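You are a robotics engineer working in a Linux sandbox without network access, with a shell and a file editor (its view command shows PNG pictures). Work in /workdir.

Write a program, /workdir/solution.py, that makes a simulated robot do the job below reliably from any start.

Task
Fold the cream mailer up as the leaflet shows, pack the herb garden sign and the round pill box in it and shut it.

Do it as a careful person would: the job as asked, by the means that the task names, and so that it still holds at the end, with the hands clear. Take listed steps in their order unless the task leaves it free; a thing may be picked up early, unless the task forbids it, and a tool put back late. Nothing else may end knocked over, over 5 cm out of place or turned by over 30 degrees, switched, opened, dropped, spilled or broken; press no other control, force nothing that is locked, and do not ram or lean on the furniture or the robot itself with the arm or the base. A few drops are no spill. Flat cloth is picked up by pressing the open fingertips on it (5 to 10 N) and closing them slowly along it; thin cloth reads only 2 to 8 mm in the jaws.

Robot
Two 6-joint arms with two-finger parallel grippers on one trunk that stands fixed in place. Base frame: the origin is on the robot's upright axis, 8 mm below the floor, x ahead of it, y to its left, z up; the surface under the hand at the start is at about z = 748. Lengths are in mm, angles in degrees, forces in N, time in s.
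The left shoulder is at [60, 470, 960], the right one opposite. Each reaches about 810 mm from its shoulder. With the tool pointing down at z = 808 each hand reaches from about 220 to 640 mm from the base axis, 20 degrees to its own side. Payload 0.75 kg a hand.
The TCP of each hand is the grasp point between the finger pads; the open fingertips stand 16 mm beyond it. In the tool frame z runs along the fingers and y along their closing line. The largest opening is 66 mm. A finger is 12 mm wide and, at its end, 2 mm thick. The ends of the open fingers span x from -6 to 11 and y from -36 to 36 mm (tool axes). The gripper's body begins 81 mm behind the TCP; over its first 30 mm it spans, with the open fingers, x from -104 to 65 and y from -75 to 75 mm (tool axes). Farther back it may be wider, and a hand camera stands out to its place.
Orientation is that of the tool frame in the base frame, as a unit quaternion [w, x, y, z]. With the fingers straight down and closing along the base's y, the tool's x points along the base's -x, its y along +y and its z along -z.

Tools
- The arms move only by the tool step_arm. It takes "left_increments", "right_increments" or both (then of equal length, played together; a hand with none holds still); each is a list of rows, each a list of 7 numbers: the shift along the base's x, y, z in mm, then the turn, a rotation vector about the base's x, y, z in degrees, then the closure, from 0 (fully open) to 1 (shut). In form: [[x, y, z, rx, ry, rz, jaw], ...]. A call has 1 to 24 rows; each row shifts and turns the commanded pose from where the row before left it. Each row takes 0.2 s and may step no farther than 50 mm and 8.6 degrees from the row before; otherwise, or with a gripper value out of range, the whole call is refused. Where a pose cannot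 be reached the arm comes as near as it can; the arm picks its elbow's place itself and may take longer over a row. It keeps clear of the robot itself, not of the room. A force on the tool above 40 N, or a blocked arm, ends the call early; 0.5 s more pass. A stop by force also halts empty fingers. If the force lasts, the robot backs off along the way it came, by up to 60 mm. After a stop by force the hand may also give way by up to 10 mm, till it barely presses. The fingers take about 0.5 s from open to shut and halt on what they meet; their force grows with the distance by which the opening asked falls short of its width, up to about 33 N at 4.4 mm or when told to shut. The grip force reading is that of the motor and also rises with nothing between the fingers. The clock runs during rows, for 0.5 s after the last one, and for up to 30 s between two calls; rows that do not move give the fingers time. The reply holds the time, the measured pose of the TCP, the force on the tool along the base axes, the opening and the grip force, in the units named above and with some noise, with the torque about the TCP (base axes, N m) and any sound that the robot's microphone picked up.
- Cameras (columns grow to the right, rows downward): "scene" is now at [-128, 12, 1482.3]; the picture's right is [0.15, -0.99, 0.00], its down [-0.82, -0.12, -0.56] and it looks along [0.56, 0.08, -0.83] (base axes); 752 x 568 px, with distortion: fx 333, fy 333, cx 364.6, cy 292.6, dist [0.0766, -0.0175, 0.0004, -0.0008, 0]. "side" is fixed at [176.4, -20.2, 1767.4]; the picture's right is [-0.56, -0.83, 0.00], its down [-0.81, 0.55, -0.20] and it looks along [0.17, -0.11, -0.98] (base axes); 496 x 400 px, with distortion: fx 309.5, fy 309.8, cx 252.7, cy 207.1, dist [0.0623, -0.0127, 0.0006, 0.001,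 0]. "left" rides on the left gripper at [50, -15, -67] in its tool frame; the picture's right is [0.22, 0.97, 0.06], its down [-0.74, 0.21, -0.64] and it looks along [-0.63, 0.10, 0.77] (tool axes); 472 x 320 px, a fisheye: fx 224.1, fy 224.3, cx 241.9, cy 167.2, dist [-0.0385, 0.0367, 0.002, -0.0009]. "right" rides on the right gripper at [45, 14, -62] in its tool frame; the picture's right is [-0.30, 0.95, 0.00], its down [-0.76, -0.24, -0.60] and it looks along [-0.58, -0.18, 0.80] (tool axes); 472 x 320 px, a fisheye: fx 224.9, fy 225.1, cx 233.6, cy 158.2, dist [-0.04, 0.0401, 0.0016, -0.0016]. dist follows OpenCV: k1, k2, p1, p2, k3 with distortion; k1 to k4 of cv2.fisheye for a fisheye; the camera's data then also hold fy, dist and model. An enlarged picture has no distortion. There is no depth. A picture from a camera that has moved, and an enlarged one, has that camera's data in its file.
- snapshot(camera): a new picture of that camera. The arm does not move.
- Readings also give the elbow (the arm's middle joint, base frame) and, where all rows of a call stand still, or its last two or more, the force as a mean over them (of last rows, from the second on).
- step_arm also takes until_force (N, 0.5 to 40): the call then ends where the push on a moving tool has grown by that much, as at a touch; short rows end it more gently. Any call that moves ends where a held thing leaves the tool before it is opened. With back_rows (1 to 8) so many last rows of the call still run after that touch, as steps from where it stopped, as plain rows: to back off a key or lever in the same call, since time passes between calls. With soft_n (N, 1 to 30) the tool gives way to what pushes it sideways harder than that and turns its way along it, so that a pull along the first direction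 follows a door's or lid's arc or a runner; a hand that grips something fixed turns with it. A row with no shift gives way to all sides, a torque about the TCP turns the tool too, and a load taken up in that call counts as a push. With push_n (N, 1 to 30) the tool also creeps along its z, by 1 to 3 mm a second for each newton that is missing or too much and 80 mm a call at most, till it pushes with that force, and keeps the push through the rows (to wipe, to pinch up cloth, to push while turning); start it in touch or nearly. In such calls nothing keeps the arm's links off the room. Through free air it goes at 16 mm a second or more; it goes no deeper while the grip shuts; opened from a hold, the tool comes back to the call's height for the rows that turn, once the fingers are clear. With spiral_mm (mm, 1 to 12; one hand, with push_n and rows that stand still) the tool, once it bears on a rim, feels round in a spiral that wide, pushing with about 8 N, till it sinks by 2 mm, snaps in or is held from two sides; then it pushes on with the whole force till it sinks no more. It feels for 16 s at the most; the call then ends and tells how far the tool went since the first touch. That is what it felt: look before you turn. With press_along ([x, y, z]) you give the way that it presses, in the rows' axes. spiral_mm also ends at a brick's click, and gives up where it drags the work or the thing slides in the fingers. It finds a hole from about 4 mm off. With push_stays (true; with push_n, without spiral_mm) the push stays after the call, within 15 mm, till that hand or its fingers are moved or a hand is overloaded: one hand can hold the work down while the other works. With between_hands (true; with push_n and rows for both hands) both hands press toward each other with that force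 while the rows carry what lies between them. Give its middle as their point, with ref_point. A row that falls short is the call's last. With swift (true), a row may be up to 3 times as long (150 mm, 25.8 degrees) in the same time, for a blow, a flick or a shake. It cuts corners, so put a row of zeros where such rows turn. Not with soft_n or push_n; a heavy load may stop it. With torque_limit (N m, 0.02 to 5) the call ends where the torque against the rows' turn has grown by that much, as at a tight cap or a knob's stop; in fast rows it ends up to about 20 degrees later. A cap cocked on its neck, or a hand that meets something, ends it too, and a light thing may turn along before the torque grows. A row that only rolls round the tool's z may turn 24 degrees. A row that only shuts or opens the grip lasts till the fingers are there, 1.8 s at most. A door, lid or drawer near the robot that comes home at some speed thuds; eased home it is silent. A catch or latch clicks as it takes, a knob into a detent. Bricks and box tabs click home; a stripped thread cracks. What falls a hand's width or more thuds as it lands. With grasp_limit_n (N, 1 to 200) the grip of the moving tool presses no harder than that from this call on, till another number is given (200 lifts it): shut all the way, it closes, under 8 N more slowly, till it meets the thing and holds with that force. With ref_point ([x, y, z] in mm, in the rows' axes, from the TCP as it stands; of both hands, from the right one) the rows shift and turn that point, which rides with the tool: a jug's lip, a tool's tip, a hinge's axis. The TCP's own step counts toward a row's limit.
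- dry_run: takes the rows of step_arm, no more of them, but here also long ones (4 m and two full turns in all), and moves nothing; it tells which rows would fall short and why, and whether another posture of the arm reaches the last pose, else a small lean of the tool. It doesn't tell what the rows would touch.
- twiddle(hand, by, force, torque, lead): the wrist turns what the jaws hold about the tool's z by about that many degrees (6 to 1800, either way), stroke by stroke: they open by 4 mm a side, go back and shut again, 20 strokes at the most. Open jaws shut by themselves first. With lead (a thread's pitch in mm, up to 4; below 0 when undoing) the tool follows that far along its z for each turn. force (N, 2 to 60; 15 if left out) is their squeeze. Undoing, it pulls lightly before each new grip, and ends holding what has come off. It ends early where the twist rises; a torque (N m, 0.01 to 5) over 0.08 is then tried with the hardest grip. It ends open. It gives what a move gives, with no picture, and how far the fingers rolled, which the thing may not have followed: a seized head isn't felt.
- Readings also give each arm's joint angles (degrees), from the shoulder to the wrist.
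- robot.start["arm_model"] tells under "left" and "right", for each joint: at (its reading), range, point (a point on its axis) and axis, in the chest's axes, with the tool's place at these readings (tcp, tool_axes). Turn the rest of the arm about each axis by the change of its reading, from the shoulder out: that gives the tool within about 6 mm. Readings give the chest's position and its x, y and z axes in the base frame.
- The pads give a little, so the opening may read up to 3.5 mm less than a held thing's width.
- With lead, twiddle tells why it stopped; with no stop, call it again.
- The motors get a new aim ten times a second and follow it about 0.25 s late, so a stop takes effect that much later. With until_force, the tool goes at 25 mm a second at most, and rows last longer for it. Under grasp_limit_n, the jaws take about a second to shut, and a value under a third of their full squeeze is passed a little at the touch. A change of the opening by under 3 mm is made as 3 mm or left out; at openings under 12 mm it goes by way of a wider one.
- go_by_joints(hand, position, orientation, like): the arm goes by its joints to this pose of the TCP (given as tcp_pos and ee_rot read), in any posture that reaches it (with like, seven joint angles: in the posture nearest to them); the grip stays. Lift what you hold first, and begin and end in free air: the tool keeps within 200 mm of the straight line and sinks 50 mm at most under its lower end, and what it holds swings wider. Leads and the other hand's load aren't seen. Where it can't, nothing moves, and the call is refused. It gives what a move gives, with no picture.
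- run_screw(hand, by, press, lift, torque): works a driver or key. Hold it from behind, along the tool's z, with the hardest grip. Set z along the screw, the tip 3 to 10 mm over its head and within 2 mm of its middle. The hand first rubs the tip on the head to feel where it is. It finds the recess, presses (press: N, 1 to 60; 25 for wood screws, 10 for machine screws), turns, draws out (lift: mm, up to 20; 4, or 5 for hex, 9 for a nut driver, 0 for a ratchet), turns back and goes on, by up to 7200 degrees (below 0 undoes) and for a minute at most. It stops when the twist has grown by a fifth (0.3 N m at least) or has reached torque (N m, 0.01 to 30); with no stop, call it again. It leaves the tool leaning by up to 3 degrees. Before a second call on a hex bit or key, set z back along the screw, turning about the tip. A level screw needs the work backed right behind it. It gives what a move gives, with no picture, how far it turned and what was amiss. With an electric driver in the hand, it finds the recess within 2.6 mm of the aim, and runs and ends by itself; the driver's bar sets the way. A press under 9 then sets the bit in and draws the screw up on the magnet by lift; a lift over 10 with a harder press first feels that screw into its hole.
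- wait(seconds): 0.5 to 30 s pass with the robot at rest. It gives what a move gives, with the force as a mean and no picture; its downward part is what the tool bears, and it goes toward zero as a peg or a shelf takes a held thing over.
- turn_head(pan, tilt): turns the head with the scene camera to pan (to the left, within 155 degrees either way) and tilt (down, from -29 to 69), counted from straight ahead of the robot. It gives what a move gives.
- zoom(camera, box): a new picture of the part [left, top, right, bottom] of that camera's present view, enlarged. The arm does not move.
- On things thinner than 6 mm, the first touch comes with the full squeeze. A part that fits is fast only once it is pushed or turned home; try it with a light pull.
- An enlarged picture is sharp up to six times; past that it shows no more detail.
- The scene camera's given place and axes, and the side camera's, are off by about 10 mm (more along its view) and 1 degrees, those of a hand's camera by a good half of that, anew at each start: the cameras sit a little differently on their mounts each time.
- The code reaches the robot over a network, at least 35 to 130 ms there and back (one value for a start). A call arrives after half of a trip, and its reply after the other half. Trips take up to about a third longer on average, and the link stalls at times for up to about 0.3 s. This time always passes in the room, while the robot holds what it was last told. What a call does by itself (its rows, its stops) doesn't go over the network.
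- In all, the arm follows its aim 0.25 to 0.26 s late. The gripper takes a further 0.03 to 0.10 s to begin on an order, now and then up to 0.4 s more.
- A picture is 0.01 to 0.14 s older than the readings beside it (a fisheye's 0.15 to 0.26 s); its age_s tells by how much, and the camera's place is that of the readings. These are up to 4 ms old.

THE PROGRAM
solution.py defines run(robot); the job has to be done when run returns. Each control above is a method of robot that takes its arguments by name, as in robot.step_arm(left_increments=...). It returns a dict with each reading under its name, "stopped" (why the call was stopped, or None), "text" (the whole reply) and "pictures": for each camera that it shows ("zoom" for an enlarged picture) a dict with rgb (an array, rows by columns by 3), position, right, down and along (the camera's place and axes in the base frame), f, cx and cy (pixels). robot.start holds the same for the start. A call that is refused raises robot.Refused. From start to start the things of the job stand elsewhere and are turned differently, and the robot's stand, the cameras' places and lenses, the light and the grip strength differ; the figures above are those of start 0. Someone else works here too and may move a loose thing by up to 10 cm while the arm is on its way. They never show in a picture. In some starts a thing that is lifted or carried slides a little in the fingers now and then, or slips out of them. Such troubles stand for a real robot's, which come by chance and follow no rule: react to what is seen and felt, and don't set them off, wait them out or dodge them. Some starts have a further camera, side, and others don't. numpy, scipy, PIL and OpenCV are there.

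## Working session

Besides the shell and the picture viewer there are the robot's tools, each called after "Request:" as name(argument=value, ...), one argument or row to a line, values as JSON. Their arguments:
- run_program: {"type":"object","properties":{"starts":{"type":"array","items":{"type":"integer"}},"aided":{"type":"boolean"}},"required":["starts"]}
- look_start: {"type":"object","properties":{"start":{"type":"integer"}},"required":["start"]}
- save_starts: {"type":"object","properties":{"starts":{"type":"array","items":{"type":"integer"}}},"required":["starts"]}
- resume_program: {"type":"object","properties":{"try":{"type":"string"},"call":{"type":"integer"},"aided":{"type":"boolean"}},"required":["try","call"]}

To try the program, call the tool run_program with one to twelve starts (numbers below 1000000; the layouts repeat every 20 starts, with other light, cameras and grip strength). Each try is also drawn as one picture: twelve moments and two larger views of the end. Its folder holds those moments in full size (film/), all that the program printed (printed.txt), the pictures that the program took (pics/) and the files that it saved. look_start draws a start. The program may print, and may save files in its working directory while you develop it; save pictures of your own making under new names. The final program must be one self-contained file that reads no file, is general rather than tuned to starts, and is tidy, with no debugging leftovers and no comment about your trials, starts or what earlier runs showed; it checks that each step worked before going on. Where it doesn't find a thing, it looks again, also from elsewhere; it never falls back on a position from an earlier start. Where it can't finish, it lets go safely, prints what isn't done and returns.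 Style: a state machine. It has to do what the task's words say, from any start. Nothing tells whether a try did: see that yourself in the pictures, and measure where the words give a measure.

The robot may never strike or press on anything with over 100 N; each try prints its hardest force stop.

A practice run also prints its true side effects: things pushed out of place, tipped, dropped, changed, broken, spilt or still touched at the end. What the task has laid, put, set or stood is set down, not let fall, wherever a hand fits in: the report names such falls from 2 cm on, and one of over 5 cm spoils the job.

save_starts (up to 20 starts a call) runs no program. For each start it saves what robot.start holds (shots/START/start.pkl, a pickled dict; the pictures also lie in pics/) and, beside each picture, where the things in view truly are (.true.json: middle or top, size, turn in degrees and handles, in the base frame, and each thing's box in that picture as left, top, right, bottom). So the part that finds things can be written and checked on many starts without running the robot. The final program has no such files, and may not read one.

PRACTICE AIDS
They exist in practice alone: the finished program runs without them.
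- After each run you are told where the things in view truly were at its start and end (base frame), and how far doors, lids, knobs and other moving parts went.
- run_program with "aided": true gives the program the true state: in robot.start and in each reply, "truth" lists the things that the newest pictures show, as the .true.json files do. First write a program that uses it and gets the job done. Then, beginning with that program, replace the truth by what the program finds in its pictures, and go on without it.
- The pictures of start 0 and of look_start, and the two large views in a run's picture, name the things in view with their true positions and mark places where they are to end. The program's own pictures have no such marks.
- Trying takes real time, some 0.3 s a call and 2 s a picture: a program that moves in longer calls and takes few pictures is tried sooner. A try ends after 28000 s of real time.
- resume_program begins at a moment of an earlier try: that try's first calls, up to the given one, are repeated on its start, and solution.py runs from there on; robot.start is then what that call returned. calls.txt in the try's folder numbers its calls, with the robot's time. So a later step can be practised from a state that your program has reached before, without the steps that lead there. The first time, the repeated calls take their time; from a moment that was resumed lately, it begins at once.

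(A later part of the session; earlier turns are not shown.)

```bash
cd /workdir && cp -r src old/src077; ls runs | tail -15; grep -E "TROUBLE|CRASH|GIVE" runs/077_*/out.txt; wc -l src/*.py
```

```text
076_start129
076_start130
076_start131
076_start132
076_start134
077_start126
077_start129
077_start131
077_start135
077_start136
077_start137
077_start138
077_start139
077_start144
077_start147
runs/077_start136/out.txt:TROUBLE the flat mailer is not to be seen
runs/077_start136/out.txt:TROUBLE the flat mailer is not to be seen
runs/077_start139/out.txt:TROUBLE the round pill box is not in the fingers
  109 src/arm.py
  125 src/carry.py
  111 src/core.py
   83 src/dev.py
  467 src/fold.py
   66 src/geom.py
  421 src/job.py
   22 src/main.py
  162 src/model.py
  138 src/rig.py
   99 src/survey.py
   97 src/things.py
  208 src/vision.py
 2108 total
```

```bash
cd /workdir && cat tools/final.py; python3 tools/final.py; wc solution.py; sed -n 1,420p solution.py
```

```text
# builds the clean solution.py
import re,sys
s=''.join(open('/workdir/src/'+f+'.py').read() for f in('core','model','vision','arm','rig','survey','things','fold','carry','job','main'))
s=s.replace("rig.note('calibrated', solve(mounts_known=True), mailer.origin, mailer.yaw)","solve(mounts_known=True)")
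out=[l for l in s.split('\n') if not re.search(r'rig\.(peek|note|compare)\(|\.debug\b',l)]
s='\n'.join(out)
compile(s,'solution.py','exec'); open(sys.argv[1] if len(sys.argv)>1 else '/workdir/solution.py','w').write(s); print(len(out),'lines')
1910 lines
 1909 10780 88430 solution.py
import re
from collections import namedtuple
from contextlib import suppress

import numpy as np
import cv2
from scipy.spatial.transform import Rotation
from scipy import ndimage

HANDS = ("left", "right")
SIDE = {"left": 1, "right": -1}
UPPER_ARM, FOREARM, WRIST_TO_TCP, UPPER_BEND = 305.9, 300.0, 199.8, 11.3
EX, EY, EZ = np.eye(3)


def vec(*a):
    return np.array(a, float)


def unit(v):
    v = np.asarray(v, float)
    return v / np.linalg.norm(v)


def turn(axis, degrees):
    return from_rotvec(unit(axis) * degrees)


def rotvec(R):
    return np.degrees(Rotation.from_matrix(R).as_rotvec())


def from_rotvec(v):
    return cv2.Rodrigues(np.radians(np.asarray(v, float)))[0]


def from_quat(q):
    return Rotation.from_quat([q[1], q[2], q[3], q[0]]).as_matrix()


def sind(a):
    return np.sin(np.radians(a))


def cosd(a):
    return np.cos(np.radians(a))


def atan2d(y, x):
    return np.degrees(np.arctan2(y, x))


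def steps(a, b, n):
    return np.linspace(a, b, n + 1)[1:]


def wrap(degrees, period=360):
    return (degrees + period / 2) % period - period / 2


def tool_axes(z, y):
    """Tool orientation with the fingers along z, closing as nearly along y as can be."""
    z = unit(z)
    y = unit(np.asarray(y, float) - z * np.dot(y, z))
    return np.column_stack([np.cross(y, z), y, z])


def arm_joints(hand, p, R):
    """Joint angles (waist, shoulder, elbow, forearm roll, wrist pitch, wrist roll) and the wrist's reach."""
    w = p - R[:, 2] * WRIST_TO_TCP - vec(60, 470 * SIDE[hand], 960)
    reach = np.linalg.norm(w)
    d = min(reach, UPPER_ARM + FOREARM - 1e-6)
    waist = atan2d(w[1], w[0])
    inner = np.degrees(np.arccos((UPPER_ARM**2 + d**2 - FOREARM**2) / (2 * UPPER_ARM * d)))
    bend = np.degrees(np.arccos((d**2 - UPPER_ARM**2 - FOREARM**2) / (2 * UPPER_ARM * FOREARM)))
    upper = atan2d(np.hypot(w[0], w[1]), w[2]) - inner
    M = (turn(EZ, waist) @ turn(EY, upper + bend)).T @ R
    pitch = np.degrees(np.arccos(np.clip(M[2, 2], -1, 1)))
    q = vec(waist, upper - UPPER_BEND, bend + UPPER_BEND, atan2d(M[1, 2], M[0, 2]), pitch, atan2d(M[2, 1], -M[2, 0]))
    return q, reach


class Camera:
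    """One picture with its lens and its place."""

    def __init__(self, pic):
        self.data, self.rgb = pic, np.asarray(pic["rgb"])
        self.p = np.array(pic["position"], float)
        u, _, vt = np.linalg.svd(np.column_stack([pic["right"], pic["down"], pic["along"]]))
        self.R = u @ vt
        self.f = vec(pic["f"], pic.get("fy", pic["f"]))
        self.c = vec(pic["cx"], pic["cy"])
        self.dist = None if pic.get("dist") is None else np.array(pic["dist"], float)
        self.fisheye = pic.get("model") == "fisheye"

    def lens(self, q):
        """Pixels of points given in the camera's own axes."""
        if self.fisheye:
            r = np.hypot(q[..., :1], q[..., 1:2]) + 1e-9
            t = np.arctan2(r, q[..., 2:])
            xy = q[..., :2] * t * np.polyval([*self.dist[::-1], 1], np.minimum(t * t, 2.0)) / r
        else:
            xy = q[..., :2] / np.maximum(q[..., 2:], 1e-3)
            if self.dist is not None:
                k1, k2, p1, p2, k3 = self.dist
                r2 = np.minimum((xy * xy).sum(-1, keepdims=True), 3.0)
                xy = xy * (np.polyval([k3, k2, k1, 1], r2) + 2 * xy @ vec(p2, p1)[:, None]) + r2 * vec(p2, p1)
        return xy * self.f + self.c

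    def project(self, points):
        return self.lens((points - self.p) @ self.R)


# ----------------------------------------------------------------------------
# The mailer's die-cut. Its own frame: origin on the table under the middle of
# the floor, x toward the lid, y to the left, z up.
# ----------------------------------------------------------------------------

CARD = 2.8
MID = CARD / 2


def mailer_panels():
    """name: (parent, a point of the crease, the crease's axis, outline when flat)."""
    def both(half):
        return half + [(x, -y) for x, y in reversed(half)]

    notch = [(-115 + 11.3 * cosd(a), 11.3 * sind(a)) for a in (90, 60, 30, 10)]
    panels = {
        "floor": (None, (0, 0), EX, both([(-54, 88.2), (54, 88.2)])),
        "front": ("floor", (-54, 0), EY, both([(-54, 85), (-115, 85)] + notch)),
        "back": ("floor", (54, 0), -EY, both([(54, 85), (115, 85)])),
        "lid": ("back", (115, 0), -EY, both([(115, 77.2), (220, 77.2)])),
        "tuck": ("lid", (220, 0), -EY, both([(220, 71.8), (254, 71.8), (261, 70.3), (267.6, 65.8), (271.7, 59.5), (273, 52)])),
    }
    ear = [(57.5, 85), (57.5, 130), (61.5, 134), (97, 134), (111.2, 109.3), (112.7, 85)]
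    wing = [(118, 77.2), (119.5, 85.5), (122.5, 92.5), (129, 102.3), (138.5, 111.6), (151.2, 121), (162.2, 128.1),
            (194.8, 128.1), (213.2, 77.2)]
    for hand, s in SIDE.items():
        for name, parent, y0, outline in (
                ("front ear", "front", 85, [(-x, y) for x, y in ear]),
                ("back ear", "back", 85, ear),
                ("wing", "lid", 77.2, wing),
                ("outer", "floor", 88.2, [(-54, 88.2), (-55.5, 94), (-55.5, 149.2), (55.5, 149.2), (55.5, 94), (54, 88.2)]),
                ("top", hand + " outer", 149.2, [(-51.3, 149.2), (-51.2, 156), (51.2, 156), (51.3, 149.2)]),
                ("inner", hand + " top", 156, [(-51.2, 156), (-48.3, 213.7), (48.3, 213.7), (51.2, 156)])):
            panels[hand + " " + name] = (parent, (0, s * y0), s * EX, [(x, s * y) for x, y in outline])
    return {name: (parent, vec(*point, MID), axis, np.array(outline, float))
            for name, (parent, point, axis, outline) in panels.items()}


PANELS = mailer_panels()


def folded(angles):
    """For each panel the (R, t) that takes its flat points to where they lie at these crease angles."""
    placed = {}
    for name, (parent, point, axis, _) in PANELS.items():
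        R0, t0 = placed.get(parent, (np.eye(3), np.zeros(3)))
        R = turn(axis, angles.get(name, 0.0))
        placed[name] = (R0 @ R, R0 @ (point - R @ point) + t0)
    return placed


def on_panel(name, x, y, z=0.0, **angles):
    """Where a point of the flat blank lies when the creases stand at these angles."""
    R, t = folded({key.replace("_", " "): a for key, a in angles.items()})[name]
    return R @ vec(x, y, z) + t


def hanging_on(creases):
    """The panels that move with these creases."""
    moved = set(creases)
    for name, (parent, *_) in PANELS.items():
        if parent in moved:
            moved.add(name)
    return moved


def edge_samples(outline, step):
    """Points along a closed outline, each with its outward normal."""
    samples = []
    sense = np.sign(cv2.contourArea(outline.astype(np.float32), True))
    for a, b in zip(outline, np.roll(outline, -1, 0)):
        n = max(1, int(round(np.linalg.norm(b - a) / step)))
        dx, dy = unit(b - a) * sense
        samples += [(*(a + (b - a) * (i + 0.5) / n), MID, dy, -dx, 0) for i in range(n)]
    return np.array(samples)


def panel_chart():
    chart = np.full((1200, 1200), -1, np.int16)
    for index, (*_, outline) in enumerate(PANELS.values()):
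        cv2.fillPoly(chart, [np.int32(np.round(outline * 2 + 600))], index)
    return chart


CHART = panel_chart()


def panel_at(points):
    """The number of the panel at these points of the flat blank, or -1."""
    cells = np.clip(points[..., :2] * 2 + 600.5, 0, 1199).astype(int)
    return CHART[cells[..., 1], cells[..., 0]]


def panel_edges():
    samples = np.vstack([np.insert(edge_samples(outline, 5.0), 6, index, 1)
                         for index, (*_, outline) in enumerate(PANELS.values())])
    at_tab = (abs(samples[:, 1]) > 212) & (abs(abs(samples[:, 0]) - 28) < 13)
    points, normals, panels = samples[~at_tab, :3], samples[~at_tab, 3:6], samples[~at_tab, 6].astype(int)
    return points, normals, panels, panel_at(points + normals * 1.2) < 0


EDGE_POINTS, EDGE_NORMALS, EDGE_PANELS, EDGE_IS_CUT = panel_edges()
Edges = namedtuple("Edges", "flat panels points outward is_cut weights")


class Mailer:
    """Where the mailer is and how far each crease is folded."""

    def __init__(self, origin, yaw=0.0):
        self.origin, self.yaw, self.angles = np.array(origin, float), yaw, dict.fromkeys(PANELS, 0.0)

    @property
    def axes(self):
        return turn(EZ, self.yaw)

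    def to_room(self, points):
        return self.origin + np.asarray(points, float) @ self.axes.T

    def to_own(self, points):
        return (points - self.origin) @ self.axes

    def corners(self):
        return [self.to_room(np.insert(PANELS[name][3], 2, MID, 1) @ R.T + t) for name, (R, t) in folded(self.angles).items()]


def frames(angles):
    placed = folded(angles).values()
    return np.array([R for R, _ in placed]), np.array([t for _, t in placed])


def seen_edges(angles, eye, ignored=(), absent=()):
    """The edges that show from `eye`: those against the table, and cut edges that face it."""
    R, t = frames(angles)
    present = np.array([index for index, name in enumerate(PANELS) if name not in absent])

    def first_hit(targets):
        start = np.einsum("kij,ki->kj", R[present], eye - t[present])[:, None]
        rays = (targets - eye) @ R[present]
        share = (MID - start[..., 2]) / (rays[..., 2] + 1e-9)
        hit = panel_at(start + rays * share[..., None]) == present[:, None]
        return np.where(hit, share, np.inf).min(0)

    own = np.isin(EDGE_PANELS, [index for index, name in enumerate(PANELS) if name not in ignored and name not in absent])
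    flat, panels = EDGE_POINTS[own], EDGE_PANELS[own]
    points = np.einsum("nij,nj->ni", R[panels], flat) + t[panels]
    normals, faces = np.einsum("nij,nj->ni", R[panels], EDGE_NORMALS[own]), R[panels, :, 2]
    distance = np.linalg.norm(eye - points, axis=1)
    view = (eye - points) / distance[:, None]
    facing, open_to = (normals * view).sum(1), (faces * view).sum(1)
    weights = np.hypot(facing, open_to) + 1e-6
    outward = (normals * abs(open_to)[:, None] - faces * (np.sign(open_to) * facing)[:, None]) / weights[:, None]
    side = MID * np.clip((faces * outward).sum(1) * 20, -1, 1)[:, None]
    border = points + faces * side
    rim = np.isinf(first_hit(border + outward * 2.2))
    rim[rim] = np.isinf(first_hit(border[rim] + outward[rim] * 6))
    cut = EDGE_IS_CUT[own] & (facing > 0.4)
    cut[cut] = np.minimum(first_hit(points[cut] + normals[cut]), first_hit(points[cut] + outward[cut] * 0.5)) > 1 - 4 / distance[cut]
    return Edges(np.vstack([(flat + EZ * side)[rim], flat[cut]]), np.r_[panels[rim], panels[cut]],
                 np.vstack([border[rim], points[cut]]), np.vstack([outward[rim], outward[cut]]),
                 np.arange(rim.sum() + cut.sum()) >= rim.sum(), np.r_[weights[rim], weights[cut]])


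# ----------------------------------------------------------------------------
# Seeing. A model's edges are projected into a picture and moved till they lie
# on the picture's edges.
# ----------------------------------------------------------------------------


def blur(layer, sigma):
    return cv2.GaussianBlur(layer, (0, 0), max(sigma, 0.3))


def disc(diameter):
    return cv2.getStructuringElement(cv2.MORPH_ELLIPSE, (int(diameter) | 1,) * 2)


class Picture(Camera):
    """The layer `warm` is high on card and low on the table and the robot."""

    def __init__(self, pic):
        super().__init__(pic)
        self.red, self.green, self.blue = cv2.split(np.log(blur(self.rgb.astype(np.float32), 0.7) + 10))
        self.warm = (self.red - 0.75 * self.green) / 0.15
        self.blurred = {}

    def scale(self, point):
        """Pixels to a millimetre."""
        return self.f[0] / np.linalg.norm(point - self.p)

    def shows(self, pixels):
        height, width = self.warm.shape
        return (pixels[..., 0] > 2) & (pixels[..., 0] < width - 3) & (pixels[..., 1] > 2) & (pixels[..., 1] < height - 3)

    def sample(self, layer, pixels):
        grid = np.clip(pixels, -9, 9999).astype(np.float32).reshape(1, -1, 2)
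        return np.hstack([cv2.remap(layer, grid[:, i:i + 30000], None, cv2.INTER_LINEAR, borderMode=cv2.BORDER_REPLICATE)
                          for i in range(0, grid.shape[1], 30000)]).reshape(pixels.shape[:-1])

    def layers(self, scale, slack):
        """`warm` and the dark lines of the card's cut edges, both spread by `slack` mm."""
        if slack not in self.blurred:
            cut = blur(cv2.morphologyEx(self.blue, cv2.MORPH_BLACKHAT, disc(6 * scale + 2)), scale) / 0.3
            self.blurred[slack] = (blur(self.warm, slack * scale / 2),
                                   blur(cv2.dilate(cut, disc(slack * scale)), slack * scale / 2))
        return self.blurred[slack]

    def support(self, edges, points, outward, slack):
        """How well edges at these points agree with the picture, to within `slack` mm."""
        warm, cut = self.layers(self.scale(points.reshape(-1, 3).mean(0)), slack)
        inner, outer = self.project(points - outward * slack), self.project(points + outward * slack)
        strength = np.where(edges.is_cut, self.sample(cut, (inner + outer) / 2), self.sample(warm, inner) - self.sample(warm, outer))
        return ((np.tanh(np.maximum(strength, -0.3)) - 0.4) * edges.weights * self.shows(outer)).sum(-1)

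    def edge_offsets(self, layers, is_line, pixels, normals, reach):
        """How far along its normal each point has a step down in the first layer, or a line in the second."""
        offsets = np.arange(-np.ceil(reach) - 2, np.ceil(reach) + 2.1, 0.5)
        along = pixels[:, None] + normals[:, None] * offsets[:, None]
        level, line = (self.sample(layer, along) for layer in layers)
        strength = np.where(is_line[:, None], line[:, 3:-3], level[:, :-6] - level[:, 6:])
        offsets = offsets[3:-3]
        best = 1 + np.argmax((strength * (1 - 0.3 * (offsets / offsets[-1]) ** 2))[:, 1:-1], 1)
        a, b, c = (strength[np.arange(len(best)), best + i] for i in (-1, 0, 1))
        found = (b > 0.4) & (b >= np.maximum(a, c) * 0.97) & self.shows(pixels)
        return found, offsets[best] + 0.25 * np.clip((a - c) / np.minimum(a - 2 * b + c, -1e-6), -2, 2)

    def fit(self, layers, is_line, pixels_of, normals, spread, reaches):
        """The parameters (each within about its `spread` of zero) that put a model's edge pixels on the picture's edges."""
        normals = normals / (np.linalg.norm(normals, axis=1, keepdims=True) + 1e-9)
        x, prior = np.zeros(len(spread) + 1), 1 / np.r_[spread, 0.3] ** 2
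        for reach in reaches:
            pixels = pixels_of(x[:-1])
            found, offsets = self.edge_offsets(layers, is_line, pixels + normals * (x[-1] * ~is_line)[:, None], normals, reach)
            J = np.column_stack([((pixels_of(x[:-1] + nudge) - pixels) * normals).sum(1) * 10
                                 for nudge in np.eye(len(spread)) / 10] + [~is_line])
            step = np.zeros_like(x)
            for width in np.geomspace(reach / 2, max(0.4, reach / 8), 6):
                weights = found / (1 + ((offsets - J @ step) / width) ** 2) ** 2 / (3 * width) ** 2
                step = np.linalg.solve(J.T @ (J * weights[:, None]) + np.diag(prior), J.T @ (weights * offsets) - prior * x)
            x += step
        return x[:-1], found & (abs(offsets - J @ step) < 1.2), self.shows(pixels)

    def settle(self, layer, points, outward, millimetres, degrees, reach):
        """Shift and turn the camera, by about so much at most, till these edge points lie on steps of the layer."""
        def pixels_of(x):
            return self.lens((points - self.p - x[:3]) @ from_rotvec(x[3:]) @ self.R)

        x, found, _ = self.fit((layer, layer), np.zeros(len(points), bool), pixels_of, self.project(points + outward) - self.project(points),
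                               np.repeat([millimetres, degrees], 3), np.geomspace(reach, 2, 6))
        self.p, self.R = self.p + x[:3], from_rotvec(x[3:]) @ self.R
        return found.sum()


def thinned(edges, count):
    return Edges(*(part[::max(1, len(part) // count)] for part in edges))


def search_mailer(picture, mailer, span, turns, slack, ignored=()):
    """Try the mailer at all places within `span` mm and `turns` degrees, and put it at the best."""
    edges = thinned(seen_edges(mailer.angles, mailer.to_own(picture.p), ignored), 110)
    way = np.arange(-span, span + 0.1, slack)
    shifts = np.array([(x, y, 0) for x in way for y in way])
    yaws = mailer.yaw + np.linspace(-turns, turns, 2 * int(turns / slack * 2.5) + 1)
    scores = np.array([picture.support(edges, mailer.origin + edges.points @ turn(EZ, -yaw) + shifts[:, None],
                                       edges.outward @ turn(EZ, -yaw), slack) for yaw in yaws])
    i, j = np.unravel_index(np.argmax(scores), scores.shape)
    mailer.origin, mailer.yaw = mailer.origin + shifts[j], wrap(yaws[i])


def search_crease(pictures, mailer, name, absent=()):
    def score(picture, angle):
        edges = seen_edges({**mailer.angles, name: angle}, mailer.to_own(picture.p), absent=absent)
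        return picture.support(edges, mailer.to_room(edges.points), edges.outward @ mailer.axes.T, 3)

    step = 1.5 if name in ("back", "lid") else 3
    top = {"lid": 76, "outer": 64, "top": 70, "inner": 70, "front": 94, "back": 94}.get(name.split()[-1], 121)
    least = 45 if name == "tuck" and mailer.angles[name] >= 50 else 0
    mailer.angles[name] = max(np.arange(least, top, step), key=lambda angle: sum(score(picture, angle) for picture in pictures))


def fit_mailer(picture, mailer, creases=(), ignored=()):
    """Refine the mailer's place and these creases. Tells which share of its edges is found."""
    scale = picture.scale(mailer.origin)
    edges = seen_edges(mailer.angles, mailer.to_own(picture.p), ignored)

    def changed(x):
        angles = {**mailer.angles, **{name: mailer.angles[name] + a for name, a in zip(creases, x[3:])}}
        return mailer.origin + (x[0], x[1], 0), mailer.yaw + x[2], angles

    def pixels_of(x):
        origin, yaw, angles = changed(x)
        R, t = frames(angles)
        return picture.project(origin + (np.einsum("nij,nj->ni", R[edges.panels], edges.flat) + t[edges.panels]) @ turn(EZ, -yaw))

    normals = picture.project(mailer.to_room(edges.points + edges.outward)) - picture.project(mailer.to_room(edges.points))
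    x, found, shown = picture.fit(picture.layers(scale, 0), edges.is_cut, pixels_of, normals,
                                  [10, 10, 5] + [3] * len(creases), np.maximum(2, vec(7, 4, 2.5, 1.5) * scale))
    mailer.origin, mailer.yaw, angles = changed(x)
    mailer.angles.update(angles)
    return found.sum() / max(shown.sum(), len(shown) / 2)


def fit_camera(picture, mailer):
    """Correct the camera's place by what it sees of the flat blank. Tells how many edge points were found."""
    edges = seen_edges(mailer.angles, mailer.to_own(picture.p))
    edges = Edges(*(part[~edges.is_cut] for part in edges))
    points, outward = mailer.to_room(edges.points * (1, 1, 0) + EZ * CARD), edges.outward @ mailer.axes.T
    p, R, fits = picture.p, picture.R, []
```

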